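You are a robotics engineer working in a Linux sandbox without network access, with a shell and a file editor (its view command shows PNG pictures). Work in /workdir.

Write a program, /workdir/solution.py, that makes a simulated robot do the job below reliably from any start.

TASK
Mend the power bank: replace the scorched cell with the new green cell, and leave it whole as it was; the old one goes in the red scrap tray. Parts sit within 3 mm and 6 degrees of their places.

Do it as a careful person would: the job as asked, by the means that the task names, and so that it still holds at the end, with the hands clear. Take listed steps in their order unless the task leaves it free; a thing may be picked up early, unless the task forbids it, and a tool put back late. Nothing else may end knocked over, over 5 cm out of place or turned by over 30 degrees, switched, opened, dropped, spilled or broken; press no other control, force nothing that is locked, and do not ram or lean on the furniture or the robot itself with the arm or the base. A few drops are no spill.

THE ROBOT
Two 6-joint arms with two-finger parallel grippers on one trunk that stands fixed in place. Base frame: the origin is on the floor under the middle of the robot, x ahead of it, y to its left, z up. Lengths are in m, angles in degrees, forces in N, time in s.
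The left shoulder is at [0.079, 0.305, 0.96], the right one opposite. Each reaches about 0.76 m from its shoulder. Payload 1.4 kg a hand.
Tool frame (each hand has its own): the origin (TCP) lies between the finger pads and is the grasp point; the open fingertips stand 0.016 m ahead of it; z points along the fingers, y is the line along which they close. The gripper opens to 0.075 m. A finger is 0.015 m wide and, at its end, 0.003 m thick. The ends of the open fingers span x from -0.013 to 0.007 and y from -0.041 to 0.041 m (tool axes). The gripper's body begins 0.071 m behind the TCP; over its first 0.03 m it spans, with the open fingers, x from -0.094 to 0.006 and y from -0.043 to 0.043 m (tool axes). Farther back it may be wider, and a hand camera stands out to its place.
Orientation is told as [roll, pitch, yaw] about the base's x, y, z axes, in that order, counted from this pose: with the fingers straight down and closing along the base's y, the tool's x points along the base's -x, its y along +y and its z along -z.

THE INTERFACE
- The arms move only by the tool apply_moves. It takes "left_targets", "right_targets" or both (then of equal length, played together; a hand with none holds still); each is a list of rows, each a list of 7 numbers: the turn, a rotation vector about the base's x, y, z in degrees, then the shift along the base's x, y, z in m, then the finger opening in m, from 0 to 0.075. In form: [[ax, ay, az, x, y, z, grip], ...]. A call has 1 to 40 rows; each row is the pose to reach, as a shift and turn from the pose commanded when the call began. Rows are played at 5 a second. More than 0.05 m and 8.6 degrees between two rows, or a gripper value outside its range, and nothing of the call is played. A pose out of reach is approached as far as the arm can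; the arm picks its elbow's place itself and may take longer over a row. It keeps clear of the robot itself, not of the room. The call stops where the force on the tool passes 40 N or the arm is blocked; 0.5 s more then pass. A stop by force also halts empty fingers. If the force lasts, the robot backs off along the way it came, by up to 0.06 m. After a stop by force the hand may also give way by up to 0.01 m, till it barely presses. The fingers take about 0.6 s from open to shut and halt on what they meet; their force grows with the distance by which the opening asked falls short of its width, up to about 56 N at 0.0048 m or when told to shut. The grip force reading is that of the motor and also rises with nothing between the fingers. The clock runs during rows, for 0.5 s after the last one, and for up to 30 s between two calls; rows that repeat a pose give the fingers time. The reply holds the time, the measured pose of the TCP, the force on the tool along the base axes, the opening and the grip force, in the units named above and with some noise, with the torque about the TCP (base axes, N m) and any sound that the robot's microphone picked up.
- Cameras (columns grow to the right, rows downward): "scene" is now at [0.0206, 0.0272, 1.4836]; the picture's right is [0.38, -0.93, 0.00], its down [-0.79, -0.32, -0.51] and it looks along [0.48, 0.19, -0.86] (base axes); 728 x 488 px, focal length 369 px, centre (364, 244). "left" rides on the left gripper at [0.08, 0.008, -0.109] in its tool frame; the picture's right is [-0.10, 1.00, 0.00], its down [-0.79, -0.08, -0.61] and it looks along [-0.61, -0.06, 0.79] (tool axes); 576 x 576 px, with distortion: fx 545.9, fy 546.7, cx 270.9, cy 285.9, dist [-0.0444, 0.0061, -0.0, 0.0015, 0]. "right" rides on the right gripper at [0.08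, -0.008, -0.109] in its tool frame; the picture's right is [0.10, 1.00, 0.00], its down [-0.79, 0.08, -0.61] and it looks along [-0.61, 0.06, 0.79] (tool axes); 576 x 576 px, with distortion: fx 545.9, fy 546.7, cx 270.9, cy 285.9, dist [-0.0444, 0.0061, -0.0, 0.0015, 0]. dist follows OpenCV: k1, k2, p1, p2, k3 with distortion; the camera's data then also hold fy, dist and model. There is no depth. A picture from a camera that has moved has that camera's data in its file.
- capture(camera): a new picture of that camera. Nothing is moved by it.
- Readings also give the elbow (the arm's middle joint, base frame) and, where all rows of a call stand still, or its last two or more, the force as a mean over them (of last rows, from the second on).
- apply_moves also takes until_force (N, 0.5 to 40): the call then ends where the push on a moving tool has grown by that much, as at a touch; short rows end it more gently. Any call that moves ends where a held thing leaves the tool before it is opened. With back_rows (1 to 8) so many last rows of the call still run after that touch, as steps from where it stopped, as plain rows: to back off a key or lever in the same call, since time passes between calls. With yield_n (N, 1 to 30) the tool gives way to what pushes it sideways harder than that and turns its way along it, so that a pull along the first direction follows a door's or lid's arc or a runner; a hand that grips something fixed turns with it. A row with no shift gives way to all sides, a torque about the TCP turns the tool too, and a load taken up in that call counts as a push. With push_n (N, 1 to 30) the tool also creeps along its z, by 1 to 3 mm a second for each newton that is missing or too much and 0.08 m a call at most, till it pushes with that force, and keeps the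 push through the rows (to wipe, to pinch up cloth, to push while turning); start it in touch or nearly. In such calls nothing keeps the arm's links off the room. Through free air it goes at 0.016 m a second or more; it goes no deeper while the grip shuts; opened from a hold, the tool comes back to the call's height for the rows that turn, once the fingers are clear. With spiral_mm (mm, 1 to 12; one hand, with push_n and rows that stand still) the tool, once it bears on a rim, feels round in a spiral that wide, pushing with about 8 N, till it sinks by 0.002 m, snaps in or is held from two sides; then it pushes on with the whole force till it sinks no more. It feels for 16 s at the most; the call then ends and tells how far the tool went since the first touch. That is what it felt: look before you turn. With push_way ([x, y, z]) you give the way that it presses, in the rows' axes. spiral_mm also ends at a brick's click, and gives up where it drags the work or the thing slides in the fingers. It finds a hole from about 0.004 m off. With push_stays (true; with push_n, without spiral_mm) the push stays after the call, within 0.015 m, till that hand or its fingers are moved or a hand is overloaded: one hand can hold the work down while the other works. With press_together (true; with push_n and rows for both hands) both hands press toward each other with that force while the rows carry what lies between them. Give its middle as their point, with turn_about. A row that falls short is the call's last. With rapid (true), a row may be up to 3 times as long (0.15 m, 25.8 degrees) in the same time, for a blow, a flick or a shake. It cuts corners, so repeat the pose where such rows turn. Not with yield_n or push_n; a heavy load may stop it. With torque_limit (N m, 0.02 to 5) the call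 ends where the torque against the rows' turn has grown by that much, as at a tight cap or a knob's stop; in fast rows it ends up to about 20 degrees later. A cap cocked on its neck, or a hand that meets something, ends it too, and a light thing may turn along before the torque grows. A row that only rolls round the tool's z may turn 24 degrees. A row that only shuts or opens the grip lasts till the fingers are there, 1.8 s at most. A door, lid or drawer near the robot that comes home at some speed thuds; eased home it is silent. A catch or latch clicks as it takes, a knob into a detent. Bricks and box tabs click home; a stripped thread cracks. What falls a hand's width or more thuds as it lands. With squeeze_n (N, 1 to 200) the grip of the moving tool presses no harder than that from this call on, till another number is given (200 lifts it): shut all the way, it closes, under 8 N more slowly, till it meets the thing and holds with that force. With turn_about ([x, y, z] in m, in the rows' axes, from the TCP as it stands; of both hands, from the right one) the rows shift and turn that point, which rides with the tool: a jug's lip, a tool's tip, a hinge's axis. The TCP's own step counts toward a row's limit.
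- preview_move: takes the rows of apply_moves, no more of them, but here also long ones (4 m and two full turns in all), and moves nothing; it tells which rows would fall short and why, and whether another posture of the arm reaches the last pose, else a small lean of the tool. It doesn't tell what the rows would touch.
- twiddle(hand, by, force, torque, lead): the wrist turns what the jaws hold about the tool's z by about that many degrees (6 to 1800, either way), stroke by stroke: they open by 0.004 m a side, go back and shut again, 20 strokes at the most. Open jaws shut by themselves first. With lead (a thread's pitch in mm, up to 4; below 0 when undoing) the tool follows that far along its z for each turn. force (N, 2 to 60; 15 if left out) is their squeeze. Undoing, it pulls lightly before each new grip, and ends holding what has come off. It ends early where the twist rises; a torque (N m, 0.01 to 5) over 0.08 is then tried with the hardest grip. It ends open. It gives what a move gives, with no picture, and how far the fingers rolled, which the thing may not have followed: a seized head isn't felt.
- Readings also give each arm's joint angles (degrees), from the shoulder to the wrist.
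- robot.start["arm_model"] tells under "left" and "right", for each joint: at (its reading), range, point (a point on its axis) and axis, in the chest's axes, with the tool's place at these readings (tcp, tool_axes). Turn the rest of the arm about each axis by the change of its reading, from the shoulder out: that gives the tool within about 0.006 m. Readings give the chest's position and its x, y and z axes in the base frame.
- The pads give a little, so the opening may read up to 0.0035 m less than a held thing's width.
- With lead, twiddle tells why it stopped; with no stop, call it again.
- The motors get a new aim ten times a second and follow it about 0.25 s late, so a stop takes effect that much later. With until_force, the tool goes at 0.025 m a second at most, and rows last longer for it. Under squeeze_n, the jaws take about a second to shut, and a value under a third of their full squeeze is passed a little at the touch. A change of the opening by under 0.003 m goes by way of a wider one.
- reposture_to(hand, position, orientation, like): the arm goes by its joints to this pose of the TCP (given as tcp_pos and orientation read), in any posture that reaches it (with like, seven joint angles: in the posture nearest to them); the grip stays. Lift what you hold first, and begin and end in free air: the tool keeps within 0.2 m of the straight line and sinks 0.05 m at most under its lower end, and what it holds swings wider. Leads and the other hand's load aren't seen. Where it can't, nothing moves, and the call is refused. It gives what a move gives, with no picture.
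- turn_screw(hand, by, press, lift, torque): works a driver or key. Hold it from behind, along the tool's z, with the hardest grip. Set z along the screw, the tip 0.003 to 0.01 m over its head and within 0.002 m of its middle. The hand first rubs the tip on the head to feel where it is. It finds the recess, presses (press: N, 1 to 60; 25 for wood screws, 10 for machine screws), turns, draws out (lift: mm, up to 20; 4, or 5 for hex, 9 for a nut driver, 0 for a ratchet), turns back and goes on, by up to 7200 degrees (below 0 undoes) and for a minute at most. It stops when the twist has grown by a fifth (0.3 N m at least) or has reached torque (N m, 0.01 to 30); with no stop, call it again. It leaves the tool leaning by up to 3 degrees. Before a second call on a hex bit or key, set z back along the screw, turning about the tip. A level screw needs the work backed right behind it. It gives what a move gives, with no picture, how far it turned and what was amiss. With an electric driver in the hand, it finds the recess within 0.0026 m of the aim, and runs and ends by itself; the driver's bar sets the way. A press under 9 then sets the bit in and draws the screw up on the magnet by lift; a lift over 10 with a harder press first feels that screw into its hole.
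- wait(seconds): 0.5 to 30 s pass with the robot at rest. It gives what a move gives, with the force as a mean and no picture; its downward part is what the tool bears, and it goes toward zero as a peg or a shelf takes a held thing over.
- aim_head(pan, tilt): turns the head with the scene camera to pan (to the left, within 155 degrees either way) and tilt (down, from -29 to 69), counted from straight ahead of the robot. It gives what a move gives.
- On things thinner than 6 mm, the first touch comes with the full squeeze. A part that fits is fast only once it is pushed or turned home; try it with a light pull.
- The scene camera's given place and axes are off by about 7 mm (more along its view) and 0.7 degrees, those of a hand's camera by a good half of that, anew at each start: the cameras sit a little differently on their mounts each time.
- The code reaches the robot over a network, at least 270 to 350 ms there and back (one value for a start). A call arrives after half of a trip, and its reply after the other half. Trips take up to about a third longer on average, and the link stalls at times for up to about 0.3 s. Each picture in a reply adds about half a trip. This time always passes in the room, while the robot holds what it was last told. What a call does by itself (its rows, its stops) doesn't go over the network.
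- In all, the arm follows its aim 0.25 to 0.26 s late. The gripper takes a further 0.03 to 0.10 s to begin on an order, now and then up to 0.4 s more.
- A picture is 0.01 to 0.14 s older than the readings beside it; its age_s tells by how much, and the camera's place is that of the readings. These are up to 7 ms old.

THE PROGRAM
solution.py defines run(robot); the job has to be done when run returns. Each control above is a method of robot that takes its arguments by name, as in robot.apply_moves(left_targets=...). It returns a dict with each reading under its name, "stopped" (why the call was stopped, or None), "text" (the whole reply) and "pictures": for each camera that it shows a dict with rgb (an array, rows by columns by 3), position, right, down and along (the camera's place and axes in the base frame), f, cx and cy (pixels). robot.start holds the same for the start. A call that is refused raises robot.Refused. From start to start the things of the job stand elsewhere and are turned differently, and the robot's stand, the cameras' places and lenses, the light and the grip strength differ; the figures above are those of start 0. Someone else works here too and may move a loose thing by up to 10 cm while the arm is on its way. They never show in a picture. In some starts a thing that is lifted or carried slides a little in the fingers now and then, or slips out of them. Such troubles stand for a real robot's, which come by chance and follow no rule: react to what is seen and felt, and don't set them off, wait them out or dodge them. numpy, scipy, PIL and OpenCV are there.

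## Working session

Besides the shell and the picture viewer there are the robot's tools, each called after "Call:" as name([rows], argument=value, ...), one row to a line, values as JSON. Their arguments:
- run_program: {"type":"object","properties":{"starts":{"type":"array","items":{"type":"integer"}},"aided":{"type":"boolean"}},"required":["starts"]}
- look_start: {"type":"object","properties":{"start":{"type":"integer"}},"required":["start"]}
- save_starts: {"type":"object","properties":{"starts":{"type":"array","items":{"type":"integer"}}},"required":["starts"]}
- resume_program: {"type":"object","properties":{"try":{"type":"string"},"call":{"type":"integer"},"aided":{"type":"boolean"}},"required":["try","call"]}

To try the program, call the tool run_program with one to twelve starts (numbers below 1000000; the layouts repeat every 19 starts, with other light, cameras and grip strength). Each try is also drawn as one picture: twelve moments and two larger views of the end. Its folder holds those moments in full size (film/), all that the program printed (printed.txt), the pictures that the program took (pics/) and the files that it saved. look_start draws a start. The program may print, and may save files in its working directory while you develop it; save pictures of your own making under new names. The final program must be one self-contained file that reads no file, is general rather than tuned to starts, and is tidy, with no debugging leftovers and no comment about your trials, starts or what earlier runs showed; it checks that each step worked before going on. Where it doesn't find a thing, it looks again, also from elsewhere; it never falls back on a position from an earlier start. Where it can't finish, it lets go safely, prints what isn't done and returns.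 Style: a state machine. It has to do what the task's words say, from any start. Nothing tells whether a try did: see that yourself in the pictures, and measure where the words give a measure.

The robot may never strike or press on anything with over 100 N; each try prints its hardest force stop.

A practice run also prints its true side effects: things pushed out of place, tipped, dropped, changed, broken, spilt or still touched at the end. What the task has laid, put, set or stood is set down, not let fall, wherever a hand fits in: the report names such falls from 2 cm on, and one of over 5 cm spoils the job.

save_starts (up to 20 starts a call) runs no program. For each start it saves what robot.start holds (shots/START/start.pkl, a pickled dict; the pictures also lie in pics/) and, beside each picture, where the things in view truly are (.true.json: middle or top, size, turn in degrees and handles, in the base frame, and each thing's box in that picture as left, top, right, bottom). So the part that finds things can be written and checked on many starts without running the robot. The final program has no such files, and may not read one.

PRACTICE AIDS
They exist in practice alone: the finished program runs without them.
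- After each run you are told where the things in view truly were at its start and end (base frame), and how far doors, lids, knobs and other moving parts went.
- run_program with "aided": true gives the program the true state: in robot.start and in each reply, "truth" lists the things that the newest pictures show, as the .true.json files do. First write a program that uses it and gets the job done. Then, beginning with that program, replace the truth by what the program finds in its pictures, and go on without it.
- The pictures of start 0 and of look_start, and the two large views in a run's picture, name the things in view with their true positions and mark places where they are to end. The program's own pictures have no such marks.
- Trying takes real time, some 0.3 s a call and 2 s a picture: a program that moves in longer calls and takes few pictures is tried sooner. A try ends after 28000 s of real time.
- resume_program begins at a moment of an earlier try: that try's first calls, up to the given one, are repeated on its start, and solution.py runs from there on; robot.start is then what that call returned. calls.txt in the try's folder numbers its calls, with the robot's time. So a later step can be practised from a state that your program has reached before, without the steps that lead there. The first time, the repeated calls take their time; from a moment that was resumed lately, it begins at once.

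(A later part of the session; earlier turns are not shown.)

View /workdir/v/a.png

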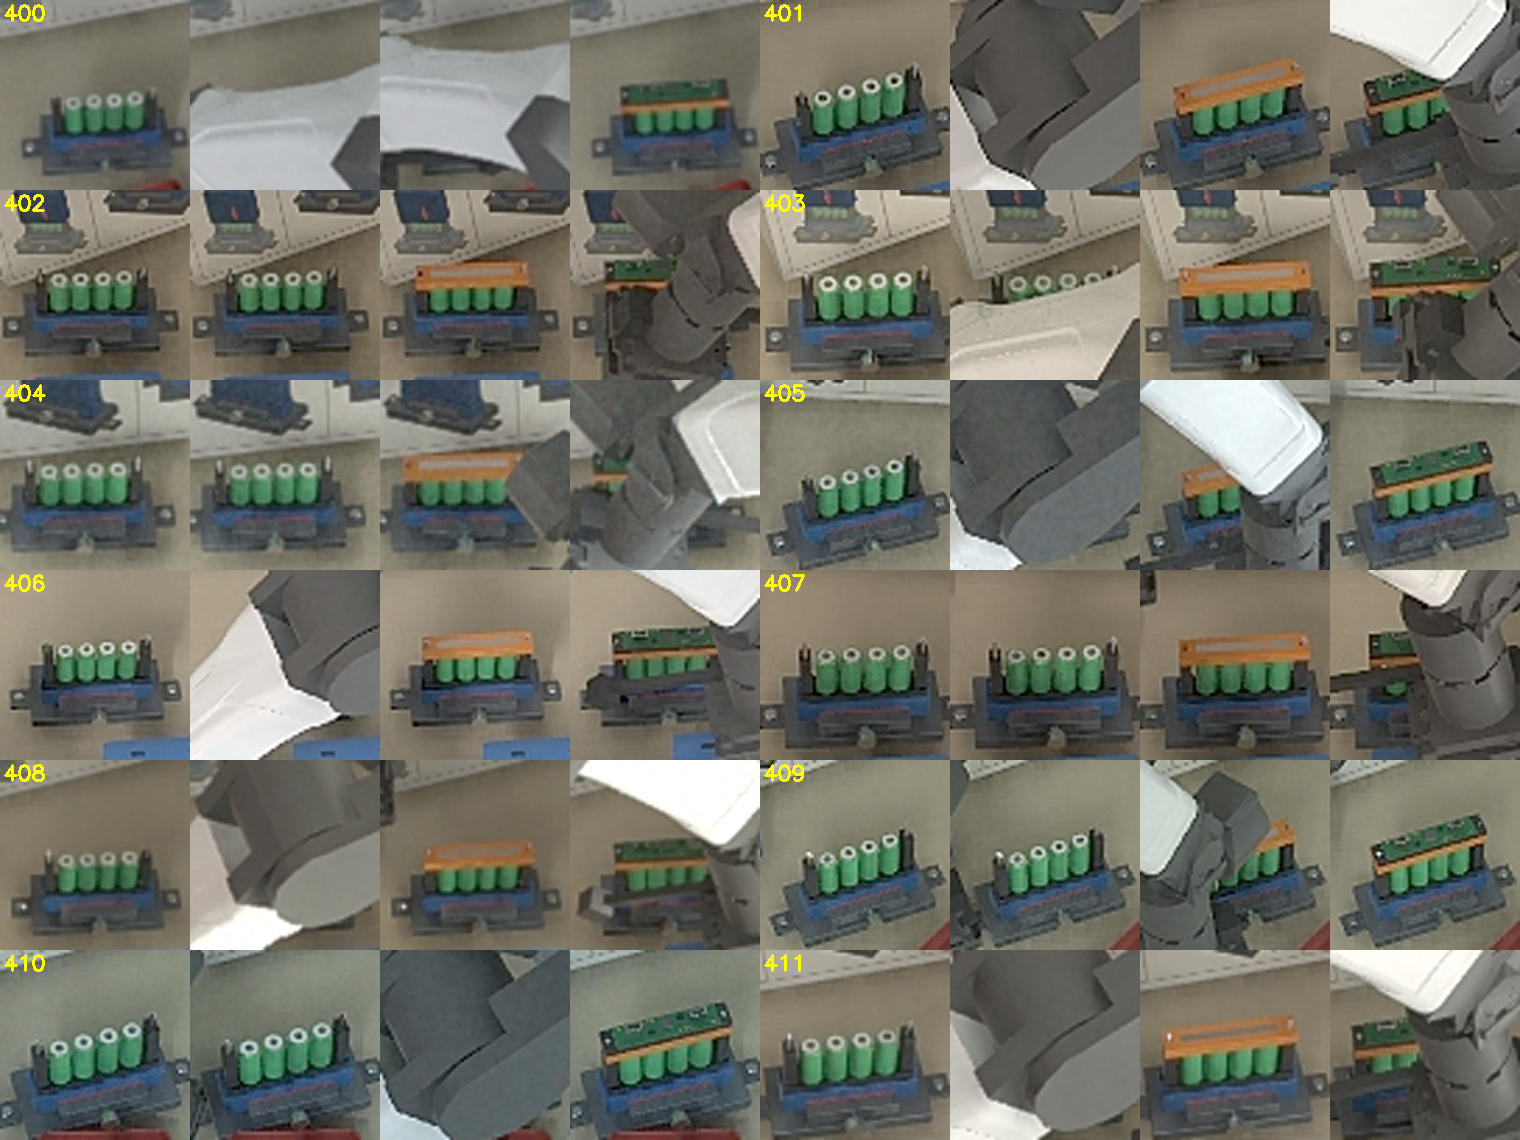

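```bash
cd /workdir && sed -n 520,1000p solution.py
```

```text
def pointing(heading, pitch):
    """The tool's turn with the camera behind and the fingers leaning forward from straight down."""
    return turn(Z * heading * DEG) @ turn(-Y * pitch * DEG) @ FINGERS_DOWN


def pinches(tip, width, pitches, best, side=UPRIGHT, cost=0.0, ahead=0.0, leeway=2.3):
    """Grasps that come against the z of `side` and close along its y, with the fingers' ends at `tip`."""
    def tool(heading, pitch):
        lean = shift(ahead * MM, 0, 7 * MM * abs(np.sin((pitch + 4) * DEG))) @ pointing(0, pitch)
        return shift(*np.multiply(tip, MM)) @ side @ turn(Z * heading * DEG) @ lean @ shift(1 * MM, 0, -15.5 * MM)

    return [Grasp(inv(tool(heading, pitch)), width * MM, cost + abs(pitch - best) / 8,
                  side is UPRIGHT and -30 < pitch < 40, leeway * MM)
            for heading in (0, 180) for pitch in pitches]


def scoops():
    """One finger reaches into the cover that lies on a face, and raises its upper wall until both can close on it."""
    rim, hinge = np.array([0, 12.65, 0]) * MM, np.array([0, -14.85, 78.2]) * MM
    for lean in (25, 33, 41, 49, 57):
        side = turn(-X * (90 + lean) * DEG)
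        depth, opening = 18 / np.cos(lean * DEG), 7 + 26 / np.sin(lean * DEG)
        tilts = [turn_about(hinge, X * tilt * DEG) for tilt in np.linspace(0, 90 - lean, 16)]
        swings = np.array([carry(tilt, rim) - rim for tilt in tilts])
        lags = np.maximum((swings[-1] - swings) @ side[:3, 1] + (opening / 2 - 4.1) * MM, -3 * MM)
        tip = rim / MM - carry(side, (0, opening / 2 - 3, depth))
        for grasp in pinches(tip, 0, (-10, 10, 30), 10, side, (49 - lean) ** 2 / 64):
            way = [shift(*swing + lag * side[:3, 1]) @ inv(grasp.hold) for swing, lag in zip(swings, lags)]
            yield Shove(Y, way, tilts[-1], opening * MM, grasp.cost, wall=2.2 * MM)


def lay_overs(lean):
    """The fingers pinch a strip that stands on its edge, leaning over by that much, and tip it onto its underside."""
    def tilted(tilt):
        return turn_about(np.array([0, -10.8, 9 * (tilt > 0)]) * MM, X * tilt * DEG)

    start = tilted(lean)
    for grasp in pinches((0, 4, 5), 0, (-20, 0, 20, 35), 0, ON_SIDES[0]):
        way = [inv(start) @ shift(y=min(lean - tilt, 3) * MM) @ tilted(tilt) @ inv(grasp.hold)
               for tilt in np.arange(lean, -43, -3)]
        yield Shove(start[1, :3], way, inv(start) @ tilted(-90), 24 * MM, grasp.cost, pinching=True)


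def tip_overs():
    """The fingers pinch the board that stands on its two sockets, and tip it until it leans on one edge."""
    tilts = [turn_about(np.array([0, -3.4, 17.1]) * MM, -X * tilt * DEG) for tilt in (*range(0, 36, 3), 49)]
    for grasp in pinches((0, 0, 5), 0, (-20, 0, 20, 35), 0, OVERTURNED):
        yield Shove(-Z, tilts[:-1] @ inv(grasp.hold), tilts[-1], 33 * MM, grasp.cost, pinching=True)


def pushes(part, placed):
    """For each side of the part and some distances, the ways for the fingertips to push it along the table."""
    for quarter, distance in itertools.product(range(4), (0.03, 0.07, 0.12, 0.17)):
        frame = turn(-Z * (part.heading(placed) + quarter * 90 * DEG)) @ placed
        low, high = (bound(carry(frame, part.skin), axis=0) for bound in (np.min, np.max))
        ways = []
        for heading, pitch, roll in itertools.product((0, 90, 180, 270), (-20, 0, 20, 35), (0, -35, 35)):
            tool = turn(X * roll * DEG) @ pointing(heading, pitch)
            opening = 4 * MM if heading % 180 or roll else (high[1] - low[1]) / 2
            hand = carry(tool, hand_skin(round(opening / MM))[0])
            lift, back = 3 * MM - hand[:, 2].min(), carry(tool, BACK_OFF)
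            tips, gap = hand[hand[:, 2] + lift < high[2]], 4 * MM + high[2] * max(back[0] / back[2], 0)
            touch = shift(low[0] - tips[:, 0].max(), (low[1] + high[1]) / 2 - tips[:, 1].mean(), lift) @ tool
            way = [shift(x) @ touch for x in np.r_[-gap:distance:6 * MM, distance, distance - gap]]
            cost = 5 + 10 * distance + 5 * bool(heading % 180 or roll) + abs(pitch - (20 if heading == 0 else 0)) / 10
            ways.append(Shove(Z, way, shift(distance), opening, cost).seen_from(frame))
        yield ways


class Part(Thing):
    """A part of the power bank. It is guided up to `guided` above its seat and can move sideways from `free` on."""

    def __init__(self, name, solids, hue, rests, grasps, turnovers, seat, guided, free, snaps=False):
        super().__init__(name, solids, hue, (UPRIGHT, OVERTURNED, *rests))
        self.grasps, self.seat, self.snaps = grasps, shift(*np.multiply(seat, MM)), snaps
        self.turnovers = [shove.seen_from(turn(Z * spin)) for shove in turnovers for spin in (0, np.pi)]
        self.guided, self.free = guided * MM, free * MM
        self.pose, self.seated = self.seat, True

    def twins(self, placed):
        """The poses that can't be told from this one and offer other grasps."""
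        if not self.round:
            return [placed]
        if abs(placed[2, 2]) < 0.7:
            return [placed @ turn(Z * (np.arctan2(placed[2, 1], placed[2, 0]) + spin * DEG)) for spin in (0, -20, 20)]
        square = placed @ turn(Z * np.arctan2(placed[0, 1], placed[0, 0]))
        return [square @ turn(Z * spin * DEG) for spin in ([0] if self.rise(placed) else range(0, 360, 15))]

    def rise(self, placed):
        """How far it has to be lifted from this pose to get free of the bank."""
        offset = placed[:3, 3] - self.seat[:3, 3]
        return max(self.free - offset[2], 0) if np.linalg.norm(offset[:2]) < 0.012 else 0


def cover():
    grasps = (pinches((0, 0, 50), 29.7, range(-55, 56, 10), 15, leeway=7)
              + pinches((0, 0, 28), 29.7, (-55, -45, -35, -10, 15, 35, 45, 55), 15, OVERTURNED, leeway=7))
    return Part("cover", COVER, BLUE, ON_SIDES + ON_ENDS, grasps, scoops(), (0, 0, 38), guided=66, free=74, snaps=True)


def label_reversed(view, placed):
    """Whether the ends of the longer line of the cover's label show where they would with the cover upside down."""
    eye = inv(placed)[:3, 3]
    z, x = np.mgrid[19:59:0.5, -40:40:0.5]
    face = carry(placed, np.dstack([x, np.full_like(x, 14.85 * np.sign(eye[1])), z]) * MM)
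    ink = cv2.morphologyEx(sample(view.rgb[..., 0], view.pixels(face)), cv2.MORPH_TOPHAT, np.ones((21, 1)))
    right, wrong = (ink[(np.abs(np.abs(x) - 24) < 4) & (np.abs(z - row) < 4)].mean() for row in (48, 30.2))
    return abs(unit(eye)[1]) > 0.35 and wrong > 1.6 * right + 0.5


def strip(name, solids, hue, level, snaps, leans=(0,), turnovers=()):
    """A flat part that slides down the two posts. On its edge, it can rest at any of the leans.

    Unless it has turnovers of its own, it is righted from its back by way of standing on an end.
    """
    grasps, rests = [], []
    for x in (0, -22, 22, -40, 40):
        grasps += [grasp._replace(seats=grasp.seats and abs(x) < 30)
                   for grasp in pinches((x, 0, 3), 21.4, range(-25, 46, 10), 5, cost=abs(x) / 5)]
        grasps += pinches((x, 0, 6), 21.4, (-20, 5, 30), 5, OVERTURNED, abs(x) / 5)
    for lean, side in itertools.product(leans, (-1, 1)):
        rests.append(turn(X * side * (90 + lean) * DEG))
        grasps += pinches(5 * Z - lean / 5 * rests[-1][2, :3], 10.5 + lean / 4, (-20, 5, 30), 5, inv(rests[-1]))
    if not turnovers:
        rests += ON_ENDS
        for x, (z, side) in itertools.product((-30, 30), ((3, UPRIGHT), (6, OVERTURNED))):
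            grasps += pinches((x, 0, z), 21.4, (-55, -40, 45, 55), 5, side, 4)
    turnovers = itertools.chain(turnovers, *map(lay_overs, leans))
    return Part(name, solids, hue, rests, grasps, turnovers, (0, 0, level), 102.2 - level, 102.2 - level, snaps)


def cell(name, paint, socket):
    flank, grasps = turn(Y * 90 * DEG), []
    for pitch in (5, 15, 25, 35):
        grasps += pinches((0, 0, 46 + pitch / 15), 17.5, [pitch], 15, ahead=pitch / 10 - 1.5, leeway=6)
    for height in (14, 32, 51):
        grasps += pinches((-5.5, 0, height), 17.5, (-35, -15, 10, 35), 10, flank, 3 + abs(height - 32) / 20)
    grasps += pinches((-5.5, 0, 32.6), 65, (-35, -15, 10, 35), 10, flank @ turn(Z * 90 * DEG), 6)
    return Part(name, cell_solids(paint), paint, ON_ENDS, grasps, [], (socket, 0, 20.6), guided=24.6, free=80)


def spot(view, camera, thing, paint, rests=(UPRIGHT,), others=(), allowed=lambda point: True):
    """Ways for the thing to rest on the plane z = 0 and cover a patch of a paint: (overlap, pose), best first."""
    def on_level(pixel, height):
        ray = camera[:3, :3] @ np.r_[(pixel - view.centre) / view.focal, 1]
        return (camera[:3, 3] + ray * (height - camera[2, 3]) / min(ray[2], -1e-3))[:2]

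    def lay_over(patch, centre, rest):
        height = carry(rest, thing.middle)[2]
        placed = inv(camera) @ shift(*on_level(centre, height)) @ rest
        if not 0.05 < placed[2, 3] < 1.3:
            return 0, None
        outline = view.pixels(carry(placed, thing.painted[paint]))
        corner = outline.min(axis=0).round()
        size = np.minimum(np.ptp(outline, axis=0).astype(int) + 2, 600)
        stencil = cv2.fillConvexPoly(np.zeros(size[::-1], np.float32),
                                     cv2.convexHull((outline - corner).round().astype(np.int32)), 1)
        if not 0.1 * stencil.sum() < patch.sum() < 2.5 * stencil.sum():
            return 0, None
        window = (tuple(size + size // 2 * 2), tuple(corner + (size - 1) / 2 + 1))
        shared, unseen = (cv2.matchTemplate(cv2.getRectSubPix(mask, *window), stencil, cv2.TM_CCORR)
                          for mask in (patch, hidden))
        _, overlap, _, offset = cv2.minMaxLoc(shared / (stencil.sum() - 0.85 * unseen + patch.sum() - shared))
        return overlap, shift(*on_level(centre + offset - size // 2, height)) @ rest

    patches = view.patches[paint].copy()
    hidden = np.zeros_like(patches)
    for shape, placed in others:
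        hidden |= shape.silhouette(view, placed) > 0
        alike = shape.silhouette(view, placed, (paint,) if paint < BLACK else (BLUE, GREEN, BLACK, CHARRED, GREY))
        patches &= cv2.dilate(alike, np.ones((5, 5))) == 0
    count, labels, boxes, centres = cv2.connectedComponentsWithStats(cv2.dilate(np.uint8(patches), np.ones((3, 3))))
    hidden = np.pad(np.float32(hidden & (labels == 0)), 1, constant_values=1)
    largest = [label for label in 1 + np.argsort(-boxes[1:count, cv2.CC_STAT_AREA])
               if allowed(on_level(centres[label], thing.middle[2]))]
    found = []
    for label, rest in itertools.product(largest[:12], rests):
        patch = np.pad(np.float32(labels == label), 1)
        yaws = [0] if thing.round and abs(rest[2, 2]) > 0.5 else range(0, 180, 15)
        found.append(max((lay_over(patch, centres[label], thing.grounded(turn(Z * yaw * DEG) @ rest)) for yaw in yaws),
                         key=first))
    return sorted((entry for entry in found if entry[0] > 0.2), key=first, reverse=True)


# ---------------------------------------------------------------------------
# An arm: where its tool truly is, and how to get it somewhere
# ---------------------------------------------------------------------------

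SQUEEZE = 35
FRICTION_LAG = np.array([0.11, 0.28, 0.14, 0.14, 0.2, 0.19]) * DEG
BACKLASH = np.array([0.135, 0, 0, 0, 0, 0]) * DEG
REVERSAL = 0.14 * DEG
UNMODELLED = spread(0.25, 0.9)


class Trouble(Exception):
    """A step did not go as it should."""


class Sight(NamedTuple):
    """Where a hand's camera was seen to be at some joint angles."""
    joints: np.ndarray
    faults: np.ndarray
    camera: np.ndarray
    noise: np.ndarray


class Arm:
    """Poses are in the frame in which the robot's base stands at `base`.

    The difference between read and true poses is learnt from sights of the
    vise, as a Gaussian process over the joint angles.
    """

    def __init__(self, robot, side):
        self.robot, self.side, self.base = robot, side, np.eye(4)
        start = robot.start
        model = start["arm_model"][side]
        chest = pose(Rotation.from_matrix(np.transpose(start["chest axes"])).as_matrix(), start["chest position"])
        self.used = np.ptp(model["range"], axis=1) > 0
        self.zero = np.radians(model["at"])[self.used]
        self.limits = np.radians(model["range"])[self.used].T + np.array([[4], [-4]]) * DEG
        self.limits[0, 2] = 28 * DEG
        self.pivots = carry(chest, model["point"])[self.used]
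        self.axes = unit(np.array(model["axis"])[self.used] @ chest[:3, :3].T)
        self.tool = chest @ pose(Rotation.from_matrix(np.transpose(model["tool_axes"])).as_matrix(), model["tcp"])
        ball = 0.05 * unit(np.array(list(itertools.product((-1, 0, 1), repeat=3))))
        self.limbs = [Shape(Solid(np.vstack([one + ball, two + ball]), METAL), spacing=1)
                      for one, two in zip(self.pivots, self.pivots[1:])] + [Shape(*moved(HAND_BODY, self.tool))]
        self.sights, self.grip = [], OPEN
        self.load = self.hold = self.first_hold = None
        self.motors, self.drag, self.heard = self.zero, np.zeros(6), ""
        self.note(start)
        self.command = self.motors
        self.mount = self.given_mount = inv(self.pose) @ View(start["pictures"][side]).pose
        self.mount_errors = []

    @property
    def shoulder(self):
        return carry(self.base, self.pivots[0])

    def links(self, joints):
        """For each joint, how the link that it turns has moved from its place in the arm's model."""
        link = self.base
        for pivot, axis, angle in zip(self.pivots, self.axes, joints - self.zero):
            swing = turn(axis * angle)
            swing[:3, 3] = pivot - swing[:3, :3] @ pivot
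            link = link @ swing
            yield link

    def forward(self, joints):
        """The tool's pose by the arm's model, and its twist for each joint."""
        links = np.array(list(self.links(joints)))
        axes, pivots = np.einsum("kij,nkj->nki", links[:, :3, :3], [self.axes, self.pivots])
        tool = links[-1] @ self.tool
        return tool, np.hstack([axes, np.cross(axes, tool[:3, 3] - pivots - links[:, :3, 3])]).T

    def outline(self):
        """(shape, pose) of the arm's limbs and its hand."""
        return [*zip(self.limbs, self.links(self.joints)), (hand_shape(self.side, round(self.gap / MM)), self.pose)]

    def solve(self, target, joints, limited=True):
        """Joint angles at which the model's tool is at the target, or None."""
        for _ in range(25):
            tool, twists = self.forward(joints)
            miss = difference(target, tool)
            if np.abs(miss).max() < 2e-5:
                return joints
            step = np.linalg.solve(twists.T @ twists + 1e-6 * np.eye(6), twists.T @ miss)
            before, joints = joints, joints + step * min(1, 0.5 / np.abs(step).max())
            if limited:
                joints = np.clip(joints, *self.limits)
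                if np.abs(joints - before).max() < 0.05 * min(np.abs(step).max(), 0.5):
                    break
        return None

    def faults(self, joints):
        """Twists of the tool from joint offsets, sag, a misplaced base and a misplaced wrist, at likely sizes."""
        tool, twists = self.forward(joints)
        wrist = turn(-twists[:3, 5] * joints[5])[:3, :3] @ tool[:3, :3]
        return np.column_stack([twists * np.array([0.7, 0.9, 1.2, 2.5, 2.5, 2.5]) * DEG, twists * twists[5] * 2 * DEG,
                                np.r_[Z, np.cross(Z, tool[:3, 3])] * 2 * DEG,
                                np.vstack([np.zeros((3, 6)), np.hstack([10 * np.eye(3), 1.5 * wrist])]) * MM])

    def kinship(self, joints, others):
        """Covariance between the error at these joint angles and the errors of the sights."""
        apart = (joints - [other.joints for other in others]) / np.radians([30, 30, 30, 30, 30, 60])
        near = np.exp(-0.5 * np.sum(apart ** 2, axis=1))
        return self.faults(joints) @ np.vstack([other.faults for other in others]).T + np.kron(near, UNMODELLED)

    def error(self, joints):
        """The likeliest change from the model's tool pose to the true one."""
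        return self.kinship(joints, self.sights) @ self.weights if self.sights else np.zeros(6)

    def doubt(self, placed):
        """Covariance, in the frame of `placed`, of where it seems to be from the hand."""
        faults = self.faults(self.joints)
        covariance = faults @ faults.T + UNMODELLED + spread(0.1, 0.3)
        if self.sights:
            shared = self.kinship(self.joints, self.sights)
            covariance -= shared @ self.precision @ shared.T
        change = adjoint(inv(placed) @ shift(*self.pose[:3, 3]))
        return change @ covariance @ change.T

    def learn(self, camera, covariance):
        """Add a measured pose of the hand's camera; older ones count for less and less."""
        self.sights = [sight._replace(noise=sight.noise + spread(0.02, 0.08)) for sight in self.sights]
        self.sights.append(Sight(self.joints, self.faults(self.joints), camera, covariance + spread(0.05, 0.15)))
        del self.sights[8:-50]
        self.precision = np.linalg.inv(np.vstack([self.kinship(sight.joints, self.sights) for sight in self.sights])
                                       + block_diag(*[sight.noise for sight in self.sights]))
        if self.mount_errors:
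            self.mount = from_twist(np.median(self.mount_errors, axis=0)) @ self.given_mount
        self.weights = self.precision @ np.concatenate(
            [difference(sight.camera @ inv(self.mount), self.forward(sight.joints)[0]) for sight in self.sights])
        self.update_pose()

    def pose_at(self, joints):
        return nudged(self.forward(joints)[0], self.error(joints))

    def update_pose(self):
        self.pose = self.pose_at(self.joints)
        if self.load:
            self.load.pose = self.pose @ self.hold

    def correct_depth(self, rise):
        """Touch has shown the load to be that much higher: move it along the camera's line of sight."""
        sight = self.hold[:3, 3] - self.mount[:3, 3]
        self.hold = self.first_hold = shift(*sight * rise / (self.pose[2, :3] @ sight)) @ self.hold
        self.update_pose()

    def joints_for(self, target, joints=np.radians([0, 20, 100, 45, 90, 0]), rounds=3):
        """Joint angles that truly put the tool at the target, or None if it is out of reach."""
        for _ in range(rounds):
            joints = self.solve(nudged(target, -self.error(joints)), joints)
            if joints is None:
                break
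        return joints

    def note(self, reply):
        """Take in a reply's readings; the tool's pose and the joint angles refine each other."""
        side = self.side
        axes = Rotation.from_euler("xyz", reply[side + "_orientation"], degrees=True).as_matrix()
        read = self.base @ pose(axes, reply[side + "_tcp_pos"]) @ FINGERS_DOWN
        angles = np.radians(reply[side + "_joint angles"])[self.used]
        tool, twists = self.forward(angles)
        gain = twists.T @ np.linalg.inv(twists @ twists.T + spread(0.03, 0.05) / (0.03 * DEG) ** 2)
        motors = angles + gain @ difference(read, tool)
        self.drag = np.clip(self.drag + (motors - self.motors) / REVERSAL, -1, 1)
        self.motors, self.joints = motors, motors - BACKLASH * self.drag
        self.gap, self.squeeze = reply[side + "_finger_gap"], reply[side + "_grip_force"]
        self.heard += "".join(line for line in reply["text"].splitlines() if "heard" in line)
        self.update_pose()

    def play(self, path, touching=False):
        """Go through joint angles, leading each joint by what friction will hold it back."""
        for begin in range(0, len(path), 40):
            commands, drag, last = [], self.drag, self.joints
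            for joints in path[begin:begin + 40]:
                drag, last = np.clip(drag + (joints - last) / REVERSAL, -1, 1), joints
                commands.append(joints + (BACKLASH + FRICTION_LAG) * drag)
            self.send(commands)
            if not touching:
                self.command = (self.command + self.motors + FRICTION_LAG * self.drag) / 2

    def send(self, commands, **options):
        origin, *tools = (inv(self.base) @ self.forward(joints)[0] for joints in (self.command, *commands))
        rows = [[*(difference(tool, origin) / (DEG, DEG, DEG, 1, 1, 1)).tolist(), float(self.grip)] for tool in tools]
        reply = self.robot.apply_moves(**{self.side + "_targets": rows}, **options)
        self.note(reply)
        hindered = reply["stopped"] or "out of reach" in reply["text"] and "kept from its goal"
        self.command = self.motors if hindered else commands[-1]
        if hindered:
            raise Trouble(f"the {self.side} arm was {hindered}")

    def follow(self, tools, touching=False):
        path = [self.joints]
        for tool in tools:
            path.append(self.joints_for(tool, path[-1]))
            if path[-1] is None:
                raise Trouble(f"the way is out of the {self.side} arm's reach")
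        self.play(path[1:] + path[-1:], touching)

    def sweep(self, corners, step):
        """Joint angles on the way that turns all joints evenly from each of the postures to the next."""
        path = []
        for start, end in zip(corners, corners[1:]):
            speeds = [(self.forward(joints)[1] @ (end - start)).reshape(2, 3) for joints in np.linspace(start, end, 3)]
            count = int((np.linalg.norm(speeds, axis=2) / (6 * DEG, step)).max()) + 2
            path += list(np.linspace(start, end, count))
        return path

    def glide(self, target, step=0.015, touching=False):
        """Go straight to the target, that far in each row."""
        way = difference(target, self.pose)
        count = int(max(np.linalg.norm(way[3:]) / step, np.linalg.norm(way[:3]) / (5 * DEG))) + 1
        self.follow([nudged(self.pose, way * share) for share in np.arange(1, count + 1) / count], touching)

    def settle(self, target, within, step=0.015):
        """Glide to the target and correct until the tool is about that near it."""
        for count in range(6):
            self.glide(target, step)
            miss = np.linalg.norm(difference(target, self.pose) * (0.05, 0.05, 0.05, 1, 1, 1))
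            if miss < within + count * 0.1 * MM:
                return
            if miss > 6 * MM and count >= 2:
                raise Trouble(f"something holds the {self.side} arm back")

        """Work the fingers with the joints slack, so that the jolt doesn't move them on."""
        self.grip = opening
        for _ in range(4):
            self.send([self.motors] * 5, squeeze_n=SQUEEZE)
            if abs(self.gap - opening) < 1 * MM or not opening and self.squeeze > SQUEEZE / 3:
                break


# ---------------------------------------------------------------------------
# The bench: where everything is, as the cameras tell it
# ---------------------------------------------------------------------------

TABLE_HEIGHT, TABLE_MARGIN = 0.73, 0.03
RIM_HEIGHT = 0.045
GOOD_MATCH, SURE_MATCH = 0.5, 0.7
SAMPLES = 4000
GRID_STEP, GRID_HALF = 4 * MM, 125
GRID = np.dstack([*np.mgrid[-GRID_HALF:GRID_HALF, -GRID_HALF:GRID_HALF], np.zeros((2 * GRID_HALF,) * 2)]) * GRID_STEP


def grid_index(points):
    index = np.clip(np.round(points[..., :2] / GRID_STEP).astype(int) + GRID_HALF, 0, 2 * GRID_HALF - 1)
    return index[..., 0], index[..., 1]


def depth_within(mask):
    """For each square of the grid, how far it is from the nearest one outside the mask."""
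    return cv2.distanceTransform(np.uint8(mask), cv2.DIST_L2, 5) * GRID_STEP


def cheapest(costs, count, apart):
    """(cost, point) of the cheapest squares of the grid that are that far apart."""
    costs, found = costs.copy(), []
    while len(found) < count and costs.min() < np.inf:
        best = np.unravel_index(costs.argmin(), costs.shape)
        found.append((costs[best], GRID[best]))
        costs[np.linalg.norm(GRID - GRID[best], axis=2) < apart] = np.inf
    return found


def level_spread(placed, degrees, millimetres):
    """Covariance, in its own frame, of a thing that may have turned and shifted that much on the table."""
    change = adjoint(pose(placed[:3, :3].T))
    return change @ spread((0.3, 0.3, degrees), (millimetres, millimetres, 0.5)) @ change.T


class Look(NamedTuple):
    """A picture, its camera's pose, the robot's parts in it, and the doubt about a pose seen in it."""
    view: View
    camera: np.ndarray
    own: list
    doubt: object


class Bench:
    """All poses are in the vise's frame, whose y points away from the robot."""

    def __init__(self, robot):
        self.robot = robot
        self.arms = [Arm(robot, side) for side in ("left", "right")]
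        self.vise, self.rack = Thing("vise", VISE, BLUE), Thing("rack", RACK, BLACK)
        self.vise.pose = self.rack.pose = np.eye(4)
        self.plate = Thing("plate of the arms", ARM_PLATE, BLACK)
        self.tray = Thing("scrap tray", TRAY, RED, creases=0)
        self.cover = cover()
        self.board = strip("charging board", BOARD, GREEN, 94.7, snaps=True, leans=(0, 41), turnovers=tip_overs())
        self.bridge = strip("contact bridge", BRIDGE, ORANGE, 85.7, snaps=False)
        self.cells = [cell("cell", GREEN, socket) for socket in SOCKETS]
        self.old, self.new = cell("scorched cell", CHARRED, 0), cell("new cell", GREEN, 0)
        self.old.pose, self.new.pose, self.new.seated = None, None, False
        self.bare = np.ones(GRID.shape[:2], bool)
        self.heights = self.inland = np.zeros(GRID.shape[:2])
```

```bash
cd /workdir && sed -n 1000,1480p solution.py
```

```text
        self.heights = self.inland = np.zeros(GRID.shape[:2])
        self.walls = (-np.inf, np.inf)
        eye, along = (np.array(robot.start["pictures"]["scene"][key]) for key in ("position", "along"))
        self.set_frame(shift(*eye + along * (TABLE_HEIGHT - eye[2]) / along[2]) @ turn(-Z * np.arctan2(*along[:2])))

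    def set_frame(self, vise):
        """Take the vise to stand like that in the robot's frame. Until it is seen, that is where the head looks."""
        self.plate.pose = inv(vise)
        for arm in self.arms:
            arm.base = self.plate.pose
            arm.update_pose()

    def things(self, *but):
        """The things whose places are known."""
        every = [self.vise, self.rack, self.plate, self.tray, self.cover, self.board, self.bridge,
                 self.old, self.new, *self.cells]
        return [thing for thing in every if thing.pose is not None and thing not in but]

    def around(self, look, *but):
        return look.own + [(thing.shape, inv(look.camera) @ thing.pose) for thing in self.things(*but)]

    def picture(self, camera):
        return View(self.robot.capture(camera=camera)["pictures"][camera])

    def arms_from_head(self, view):
        """(shape, pose) of the arms' parts in the frame of the head's camera."""
        return [(shape, inv(arm.base @ view.pose) @ placed) for arm in self.arms for shape, placed in arm.outline()]

    def find_bank(self, view):
        """Set up the vise's frame from a picture of the head's that shows the closed bank."""
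        camera, own = shift(z=-TABLE_HEIGHT) @ view.pose, self.arms_from_head(view)
        whole = Thing("power bank", VISE + moved(COVER, self.cover.seat), BLUE)
        for overlap, placed in spot(view, camera, whole, BLUE, others=own)[:3]:
            if placed[:2, 1] @ placed[:2, 3] < 0:
                placed = placed @ turn(Z * np.pi)
            found = fit(view, whole.shape, inv(camera) @ placed, spread((0.1, 0.1, 8), (6, 6, 1)), own)
            if overlap > 0.55 and found.match > 0.6 and found.support > 20:
                self.set_frame(view.pose @ found.pose)
                return True
        return False

    def fit_vise(self, look):
        """Fit the vise together with what is snapped fast to it."""
        fast = (self.vise, self.rack, *(part for part in (self.board, self.cover) if part.seated))
        return fit(look.view, joined(fast), inv(look.camera), 2 * look.doubt(np.eye(4)), self.around(look, *fast))

    def look_from_head(self, point=(0, -0.04, 0)):
        way = carry(inv(self.plate.pose), point) - self.robot.start["pictures"]["scene"]["position"] * Z
        self.robot.aim_head(pan=float(np.arctan2(way[1], way[0]) / DEG),
                            tilt=float(min(np.arcsin(-unit(way)[2]) / DEG + 2, 68)))
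        view = self.picture("scene")
        own = self.arms_from_head(view)
        look = Look(view, self.plate.pose @ view.pose, own, lambda placed: spread((0.4, 0.4, 1), 4))
        found = self.fit_vise(look)
        if found.match > GOOD_MATCH:
            look = Look(view, inv(found.pose), own, lambda placed: spread(0.3, 1))
        return look

    def look_from_hand(self, arm, load_shows=True):
        """Take a picture, and learn from it how the camera sits on the hand and where the hand is."""
        view, fingers = self.picture(arm.side), hand_shape(arm.side, round(arm.gap / MM * 2) / 2)
        if not arm.load and len(arm.mount_errors) < 9:
            found = fit(view, fingers, inv(arm.given_mount), spread(0.4, 3))
            if found.match > GOOD_MATCH:
                arm.mount_errors.append(to_twist(inv(arm.given_mount @ found.pose)))
        look = Look(view, arm.pose @ arm.mount, [(fingers, inv(arm.mount))], arm.doubt)
        if arm.load and load_shows:
            self.measure_hold(look, arm)
        found = self.fit_vise(look)
        if found.match > GOOD_MATCH and found.support > 25:
            covariance = np.linalg.inv(found.information + np.linalg.inv(spread(10, 50)))
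            change = adjoint(shift(*-arm.pose[:3, 3]))
            arm.learn(inv(found.pose @ from_twist(covariance @ found.gradient)), 3 * change @ covariance @ change.T)
        return look._replace(camera=arm.pose @ arm.mount)

    def measure_hold(self, look, arm):
        """Find how the load sits between the fingers, where it may have slid and turned."""
        def held(play):
            return fit(look.view, part.shape, inv(arm.mount) @ arm.first_hold, change @ play @ change.T, others)

        part, others = arm.load, self.around(look, arm.load)
        change = adjoint(inv(arm.first_hold) @ shift(z=10 * MM))
        near, wide = held(spread(0.8, 0.7)), held(spread((1.5, 8, 1.5), (4, 0.7, 4)))
        if max(near.match, wide.match) < 0.6:
            far = held(spread((1, 8, 1), (4, 0.5, 8)))
            wide = far if far.match > wide.match + 0.08 else wide
        outlines = [look.view.pixels(carry(found.pose, part.shape.corners)) for found in (near, wide)]
        slid = max(np.ptp(bound(outlines, axis=1), axis=0).max() for bound in (np.min, np.max)) > 5
        if slid and wide.match > max(near.match + 0.08, 0.4):
            arm.hold = arm.first_hold = arm.mount @ wide.pose
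        elif near.match > 0.35:
            arm.hold = arm.mount @ near.pose
        arm.update_pose()

    def showing(self, look, thing, placed):
        """Some pixels at which the thing would show at a pose in the camera's frame, and its paint at each."""
        rows, columns = np.nonzero(thing.shape.silhouette(look.view, placed))
        pixels = np.random.default_rng(0).permutation(np.column_stack([columns, rows]))[:SAMPLES]
        rays = np.column_stack([(pixels - look.view.centre) / look.view.focal, np.ones(len(pixels))])
        depth, solid = thing.shape.cast(placed, rays)
        shown = depth < 9
        for shape, where in self.around(look, thing):
            shown &= shape.cast(where, rays)[0] > depth
        return (pixels[shown, 1], pixels[shown, 0]), thing.shape.paints[solid[shown]]

    def share_shown(self, look, thing, placed):
        whole = np.count_nonzero(thing.shape.silhouette(look.view, placed))
        return len(self.showing(look, thing, placed)[1]) / np.clip(whole, 1, SAMPLES)

    def tinge(self, look, thing, placed):
        """How much more of its hue the thing's coloured body shows than the picture does at large."""
        pixels, paints = self.showing(look, thing, placed)
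        tinge = look.view.tinge[..., thing.hue]
        shown = tinge[pixels][paints == thing.hue] - np.median(tinge)
        return shown.mean() if len(shown) > 0.15 * len(paints) else np.nan

    def markings(self, look, thing, placed):
        """Up to 1: how blotchy and brown a charred thing is, or how well another's label and contacts stand out."""
        pixels, paints = self.showing(look, thing, placed)
        if not len(paints):
            return 0
        if thing.hue == CHARRED:
            brown = look.view.tinge[..., ORANGE] - look.view.tinge[..., RED]
            foreign = (look.view.patches[GREEN] | look.view.patches[BLUE])[pixels].mean()
            return min(brown[pixels].std() / 0.021 - 1, 4 * self.share_shown(look, thing, placed) - 1, 1) - 3 * foreign
        tinge, width = look.view.tinge[..., thing.hue], int(0.02 * look.view.focal[0] / max(placed[2, 3], 0.1))
        lack, marked = (cv2.dilate(tinge, np.ones((width, width))) - tinge)[pixels], paints != thing.hue
        return unit(lack - lack.mean()) @ unit(marked - marked.mean())

    def fit_thing(self, look, thing, guess, covariance):
        """Fit the thing near the guess; where its hue is lacking it does not match at all."""
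        found = fit(look.view, thing.shape, inv(look.camera) @ guess, covariance + look.doubt(guess),
                    self.around(look, thing))
        pale = thing.hue != CHARRED and self.tinge(look, thing, found.pose) < 0.04
        return found._replace(match=0) if pale else found

    def measure(self, look, thing, covariance, least=GOOD_MATCH):
        """If the thing is about where it is thought to be, take the pose in which it is seen."""
        found = self.fit_thing(look, thing, thing.pose, covariance)
        if found.match > least:
            thing.pose = look.camera @ found.pose
        return found.match > least

    def clashes(self, thing, placed):
        """From 0 to 2: how clearly the thing would float at that pose, or be inside something."""
        if isinstance(thing, Part) and thing.rise(placed):
            return 0
        points, core = carry(placed, thing.skin), carry(placed, np.outer((0.3, 1, 1.7), thing.middle))
        return (int(not -5 * MM < min(points[:, 2].min(), self.clearance(points, thing).min()) < 0.015)
                + int(thing.round and min(other.distance(core).min() for other in self.things(thing)) < 3 * MM))

    def sighting(self, look, thing, guess, covariance):
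        """Fit a lost thing near the guess: (how likely it is to be there, its pose, the fit)."""
        found = self.fit_thing(look, thing, guess, covariance)
        before, flip = thing.last_pose, turn_about(thing.middle, X * np.pi)
        if (thing.hue == CHARRED and look.camera @ found.pose[:, 2] @ before[:, 2] < 0
                or thing is self.cover and label_reversed(look.view, found.pose)):
            found = found._replace(pose=found.pose @ flip)
        placed = look.camera @ found.pose
        spin = np.arctan2(*before[:3, 0] @ placed[:3, 1::-1])
        placed = placed @ turn(Z * (spin if thing.round else np.round(spin / np.pi) * np.pi))
        pixels, paints = self.showing(look, thing, found.pose)
        painted = np.any([look.view.patches[paint][pixels] for paint in thing.painted], axis=0)
        size = np.linalg.norm(thing.high - thing.low) * look.view.focal[0] / max(found.pose[2, 3], 0.1)
        score = (found.match * found.support / (found.support + 1 + size / 50)
                 + 0.5 * self.markings(look, thing, found.pose)
                 + 0.4 * painted.sum() / (len(paints) + 10)
                 + 0.1 * placed[2, :3] @ before[2, :3]
                 - 0.6 * self.clashes(thing, placed)
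                 - bool(thing.hints) * np.linalg.norm((placed - before)[:2, 3]))
        return score, placed, found

    def askew_sighting(self, look, thing, placed):
        """The same for a thing that may lean or lie on something, and so be nearer than it seems."""
        change = adjoint(shift(*thing.middle))
        for share in (1, 0.3):
            nearer = np.r_[0, 0, 0, 0.08 * (inv(placed) @ look.camera)[:3, 3]]
            score, placed, found = self.sighting(
                look, thing, placed, share * (change @ spread(7, 2) @ change.T + np.outer(nearer, nearer)))
        return score - 0.15, placed, found

    def discover(self, look, thing, tumbled=True, least=0.55):
        """Look for the thing anywhere on the table: upright, or any way up if it may have tumbled."""
        def allowed(point):
            return (self.inland[grid_index(point)] < 0.05 + thing.high[0]
                    or tumbled and np.linalg.norm(point - thing.last_pose[:2, 3]) < 0.2)

        paints, rests = (thing.painted, thing.rests) if tumbled else ([thing.hue], [UPRIGHT])
        guesses = thing.hints[:] if tumbled else []
        for paint in paints:
            spots = spot(look.view, look.camera, thing, paint, rests, self.around(look, thing), allowed)
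            guesses += [shift(z=TRAY_FLOOR * self.in_tray(thing, placed)) @ placed
                        for _, placed in spots[:2 + len(rests)]]
        sightings = [self.sighting(look, thing, guess, level_spread(guess, 8, 4)) for guess in guesses]
        sightings.sort(key=first)
        if len(rests) > 1:
            sightings += [self.askew_sighting(look, thing, placed) for _, placed, _ in sightings[-3:]]
        sightings = [(score, placed, found) for score, placed, found in sightings
                     if score > least and found.match > 0.43]
        if sightings:
            thing.pose = max(sightings, key=first)[1]
        return bool(sightings)

    def track(self, look, thing):
        """Whether the thing is still about where it was. Its pose becomes the one seen; else it is lost."""
        before, ends = thing.pose, [thing.low, thing.high]
        if self.measure(look, thing, level_spread(before, 3, 5), SURE_MATCH):
            return True
        thing.lose()
        if self.discover(look, thing) and np.abs(carry(thing.pose, ends) - carry(before, ends)).max() > 0.015:
            thing.pose, thing.hints = None, [before, thing.pose]
        return thing.pose is not None

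    def loose(self):
        """The things of the job that lie about on the table."""
        loads = [arm.load for arm in self.arms]
        return [thing for thing in self.things(self.vise, self.rack, self.plate, self.old, *loads) if not thing.seated]

    def notice_moves(self, look):
        """Follow loose things that are no longer seen where they were, but somewhere else."""
        for thing in self.loose():
            before = thing.last_pose = thing.pose
            in_view = self.share_shown(look, thing, inv(look.camera) @ before) > 0.5
            if in_view and not self.measure(look, thing, level_spread(before, 2, 3), least=0.4):
                self.discover(look, thing, tumbled=False, least=0.85)
            if not 0.015 < np.linalg.norm((thing.pose - before)[:3, 3]) < 0.13:
                thing.pose = before

    def in_tray(self, thing, placed):
        tray = self.tray
        return (tray in self.things(thing)
                and np.all(np.abs(carry(inv(tray.pose) @ placed, thing.middle))[:2] < tray.high[:2]))

    def landing(self, part):
        """Where the part would first meet something if it fell straight down."""
        placed, points = part.pose, carry(part.pose, part.skin)
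        while min(points[:, 2].min(), self.clearance(points, part).min()) > 1 * MM:
            placed, points = shift(z=-2 * MM) @ placed, points - 2 * MM * Z
        return placed

    def lookouts(self, thing):
        """Points to look at for a lost thing: first those near its last place and hidden from the head."""
        costs = np.linalg.norm((GRID - thing.last_pose[:3, 3])[..., :2], axis=2) + 0.15 * self.bare
        costs[(self.clearance(GRID + 0.02 * Z) < 0.015) | (depth_within(~self.bare) > 0.08)] = np.inf
        return [point + 0.02 * Z for _, point in cheapest(costs, 14, 0.09)]

    def map_table(self, look):
        """Find the bare table top: what is smooth, of one tint and joined to the ground round the vise.

        `inland` tells how deep each square of the table lies inside something unknown.
        """
        smooth = cv2.GaussianBlur(look.view.rgb, (0, 0), 1.2)
        rough = np.sqrt(np.sum(np.square(np.gradient(np.log(smooth + 15), axis=(0, 1))), axis=(0, 3)))
        pixels = look.view.pixels(carry(inv(look.camera), GRID))
        ring = (np.abs(np.linalg.norm(GRID / (0.12, 0.08, 1), axis=2) - 1) < 0.05) & look.view.shows(pixels)
        columns, rows = pixels[ring].astype(int).T
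        tint = chroma(smooth)
        even = (rough < 0.05) & (np.linalg.norm(tint - np.median(tint[rows, columns], axis=0), axis=2) < 0.06)
        _, labels = cv2.connectedComponents(cv2.morphologyEx(np.uint8(even), cv2.MORPH_OPEN, np.ones((5, 5))),
                                            connectivity=4)
        bare = np.isin(labels, labels[rows, columns]) & (labels > 0)
        self.bare = (sample(np.float32(bare), pixels) > 0.5) & look.view.shows(pixels)
        table = cv2.fillConvexPoly(np.zeros(GRID.shape[:2]), cv2.convexHull(cv2.findNonZero(np.uint8(self.bare))), 1)
        on_table = (depth_within(table == 0) < TABLE_MARGIN) & (np.abs(GRID).max(axis=2) < 0.49)
        self.inland = np.where(on_table, depth_within(~self.bare & ~self.covered(look)), np.inf)

    def from_edge(self):
        """How far each square of the grid is from the table's edge."""
        return depth_within(self.inland < np.inf) - TABLE_MARGIN

    def covered(self, look):
        """The squares of the grid that known things hide."""
        known = np.max([thing.shape.silhouette(look.view, inv(look.camera) @ thing.pose)
                        for thing in self.things()], axis=0)
        return sample(cv2.dilate(known, np.ones((13, 13))), look.view.pixels(carry(inv(look.camera), GRID))) > 0

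    def map_heights(self, look):
        """Take whatever is neither bare nor a known thing to be in the way: low near the robot, tall beyond the vise.

        A wall may stand wherever the table and the room of the shoulders end.
        """
        unknown = cv2.morphologyEx(np.uint8(~self.bare & ~self.covered(look)), cv2.MORPH_CLOSE, np.ones((51, 1)))
        beyond = GRID[..., 1] > 0.045
        depth = depth_within(~self.bare & (~self.covered(look) | (unknown > 0) & beyond))
        self.heights = np.where(beyond, np.interp(depth, (0.01, 0.145), (0, 0.27)),
                                np.interp(depth, (0.006, 0.014), (0, 0.05)))
        free = [*GRID[self.bare, 0], *(arm.shoulder[0] + side for arm in self.arms for side in (-0.18, 0.18))]
        self.walls = min(free), max(free)

    def greens(self, look, cells):
        greens = np.array([self.tinge(look, one, inv(look.camera) @ one.seat) for one in cells])
        return greens

    def find_scorched(self, look):
        """The socket's cell that alone is not green is the scorched one."""
        greens = self.greens(look, self.cells)
        worst, second = np.argsort(greens)[:2]
        if np.isnan(greens).any() or greens[worst] > 0.4 * greens[second] or greens[second] < 0.2:
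            return False
        self.old.pose = self.old.seat = self.new.seat = self.cells.pop(worst).seat
        return True

    def clearance(self, points, *but, berth=0.0):
        """How far each point is from everything but the table, less a berth round loose cells and the robot.

        The rim of something unknown may be just its shadow, so it counts as very near but not as touched.
        """
        heights = self.heights[grid_index(points)]
        above = np.maximum(points[..., 2] - heights, np.select([heights == 0, heights < RIM_HEIGHT], [1, 2 * MM], -1))
        return np.min([thing.distance(points) - berth * (thing.round and not thing.seated or thing is self.plate)
                       for thing in self.things(*but)]
                      + [above, points[..., 0] - self.walls[0], self.walls[1] - points[..., 0]], axis=0)


@functools.lru_cache(maxsize=None)
def joined(things):
    return Shape(*[solid for thing in things for solid in moved(thing.solids, getattr(thing, "seat", thing.pose))])


# ---------------------------------------------------------------------------
# Choosing grasps, places and ways
# ---------------------------------------------------------------------------

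MARGIN = 18 * MM
THINKING_TIME = 90
JOINT_MARGINS = np.radians([(12, 12, 35, 12, 12, 12), (12, 12, 12, 12, 12, 12)])


class Plan(NamedTuple):
    """Which arm moves the part by which grasp or shove, from which pose and to which."""
    cost: float
    arm: Arm
    grasp: object
    source: np.ndarray
    goal: np.ndarray = None
    stopover: bool = False


def backed(tool, distance):
    """The tool drawn back so that what was between the fingers stays in its camera's view."""
    return tool @ shift(*BACK_OFF * distance)


class Planner:
    def __init__(self, bench):
        self.bench, self.mishaps = bench, []

    def room(self, tool, opening, *but):
        points, needs = hand_skin(round(opening / MM))
        points = carry(tool, points)
        table = np.where((needs > 0) | (points[:, 2] < -3 * MM), points[:, 2], 1)
        return (np.minimum(self.bench.clearance(points, *but, berth=8 * MM), table) - needs).min()

    def own_room(self, arm, joints, opening):
        """The room left before the robot, which goes by its readings, keeps the hand off its own body."""
        points, _ = hand_skin(round(opening / MM))
        return self.bench.plate.distance(carry(arm.forward(joints)[0], points)).min() - 8 * MM

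    def strain(self, arm, tools, opening, *but):
        """A cost for tool poses near things, joint limits and this step's mishaps; infinite if out of reach."""
        postures, room = [], 1
        for tool in tools:
            room = min(room, self.room(tool, opening, *but))
            postures.append(arm.joints_for(tool, *postures[-1:], rounds=1) if room > 0 else None)
            if postures[-1] is None or self.own_room(arm, postures[-1], opening) < 0:
                return np.inf
        slack = (np.abs(np.array(postures)[:, None] - arm.limits) / JOINT_MARGINS).min()
        mishaps = sum(any(np.abs((tool - other) * (1, 1, 1, 7)).max() < 0.1 for tool in tools)
                      for other in self.mishaps)
        return 12 * max(1 - room / MARGIN, 0) ** 2 + 5 * max(1 - slack, 0) ** 2 + 1.5 * (not arm.sights) + mishaps ** 2

    def effort(self, arm, part, grasp, placed):
        """The strain of taking the part up from that pose, or of putting it down there."""
        tool, rise = placed @ inv(grasp.hold), part.rise(placed)
        if rise and not grasp.seats or tool[2, 2] > -0.4:
            return np.inf
        return self.strain(arm, [tool, shift(z=rise + 0.025) @ tool, backed(tool, 0.05)], grasp.opening, part)

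    def parking_places(self, part, turns, count, apart):
        """(cost, pose) for each of the turns: places on the bare table, off its edge and with room for the hand."""
        def room_wanted(thing):
            needy = thing.round and not thing.seated or thing.pose[2, 2] < 0.98
            return (0.06, 0.09) if needy else (0.035, 0.06) if thing is bench.tray else (0.035, 0.07)

        @functools.lru_cache
        def crowding(tall):
            return np.max([1 - depth_within(bench.bare) / 0.04, 0.7 * (1 - bench.from_edge() / (0.08, 0.16)[tall])]
                          + [1 - thing.distance(GRID + 0.01 * Z) / room_wanted(thing)[tall]
                             for thing in bench.things(part)], axis=0)

        bench, places = self.bench, []
        for rest in map(part.grounded, turns):
            corners = carry(rest, part.shape.corners)
            outline = cv2.convexHull(np.int32((corners[:, 1::-1] / GRID_STEP + 20).round()))
            footprint = cv2.fillConvexPoly(np.zeros((41, 41), np.uint8), outline, 1)
            height = max(corners[:, 2].max(), part.high[2])
            worst = cv2.dilate(crowding(bool(height > 0.04)), footprint)
            costs = np.where(worst > 0.7, np.inf, 10 * np.maximum(worst, 0) ** 2 + 8 * np.linalg.norm(GRID, axis=2))
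            costs += 150 * (height - part.high[2])
            places += [(cost, shift(*point) @ rest) for cost, point in cheapest(costs, count, apart)]
        return places

    def tray_places(self, part):
        tray, places = self.bench.tray, []
        for x, y, heading in itertools.product((0, -0.025, 0.025), (0, -0.018, 0.018), range(0, 360, 20)):
            for cost, rest in ((0, UPRIGHT), (6, ON_ENDS[0])):
                placed = tray.pose @ shift(x, y, TRAY_FLOOR) @ part.grounded(turn(Z * heading * DEG) @ rest)
                if tray.distance(carry(shift(z=0.01) @ placed, part.skin)).min() > 8 * MM:
                    places.append((cost + 40 * abs(x) + 80 * abs(y), placed))
        return places

    def picks(self, part, placed):
        """The ways to take the part up from that pose; where room is short, with the fingers barely open."""
        picks = []
        for slack, risk in ((22 * MM, 0), (8 * MM, 5)):
            if all(pick.cost > 12 for pick in picks):
                for arm, grasp, source in itertools.product(self.bench.arms, part.grasps, part.twins(placed)):
                    grasp = grasp._replace(slack=slack)
                    cost = grasp.cost + risk + self.effort(arm, part, grasp, source)
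                    picks += [Plan(cost, arm, grasp, source)] if cost < np.inf else []
        return picks

    def plan(self, part, picks, places):
        """The cheapest way from one of the picks to one of the (cost, pose) places, or None."""
        best, least = None, np.inf
        for pick in sorted(picks, key=first):
            for place_cost, goal in sorted(places, key=first):
                if pick.cost + place_cost >= least:
                    break
                cost = pick.cost + place_cost + 0.7 * np.linalg.norm(difference(goal, pick.source)[:3])
                if cost < least:
                    cost += self.effort(pick.arm, part, pick.grasp, goal)
                    if cost < least:
                        best, least = pick._replace(cost=cost, goal=goal), cost
        return best

    def stopovers(self, part, places, count):
        """(cost, pose) of places on the table from which new grasps take the part on to one of the places."""
        hands, known = list(itertools.product(self.bench.arms, part.grasps)), {}

        def efforts(placed):
            key = tuple(placed.round(4).flat)
            if key not in known:
                known[key] = np.array([self.effort(arm, part, grasp, placed) for arm, grasp in hands])
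            return known[key]

        turns = [turn(Z * yaw * DEG) @ rest for rest in part.rests for yaw in range(0, 360, 30)]
        stops = self.parking_places(part, turns, count, apart=0.055)
        arriving = np.array([efforts(placed) for _, placed in stops])
        leaving = np.array([cost + np.min([efforts(twin) for twin in part.twins(placed)], axis=0)
                            for cost, placed in stops])
        leaving += [8 + grasp.cost for arm, grasp in hands]
        onward = np.full(len(hands), np.inf)
        for cost, placed in sorted(places, key=first)[:60]:
            onward = np.minimum(onward, cost + efforts(placed))
        costs = [min((30 + cost + plan.cost for plan in self.turnovers(part, placed)), default=np.inf)
                 if ways.min() < np.inf else np.inf for (cost, placed), ways in zip(stops, arriving)]
        for _ in range(4):
            costs = np.minimum(costs, (leaving + onward).min(axis=1))
            onward = np.minimum(onward, (arriving + costs[:, None]).min(axis=0))
        return [(cost, placed) for cost, (_, placed) in zip(costs, stops)]

    def shoves(self, part, placed, shoves):
        """Plans for those of the shoves that leave the part on the table and don't run it into anything."""
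        bench, plans = self.bench, []
        for shove in shoves:
            goal = placed @ shove.outcome
            way = np.linspace(carry(placed, part.skin), carry(goal, part.skin), 6)
            rooms = np.min([thing.distance(way) for thing in bench.things(part)], axis=(0, 2))
            middles = grid_index(way.mean(axis=1))
            free = (rooms.min() > min(rooms[0], 8 * MM) - 3 * MM and bench.heights[middles].max() < RIM_HEIGHT
                    and bench.from_edge()[middles][-1] > 0.03)
            if free or shove.wall:
                tools = placed @ shove.way[np.linspace(0, len(shove.way) - 2, 5).astype(int)]
                tools = [backed(tools[0], 0.05), *tools, backed(tools[-1], 0.05)]
                plans += [Plan(shove.cost + 10 * (not free) + self.strain(arm, tools, shove.opening, part),
                               arm, shove, placed, goal) for arm in bench.arms]
        return [plan for plan in plans if plan.cost < np.inf]

    def turnovers(self, part, placed):
        return self.shoves(part, placed, [shove for shove in part.turnovers
```

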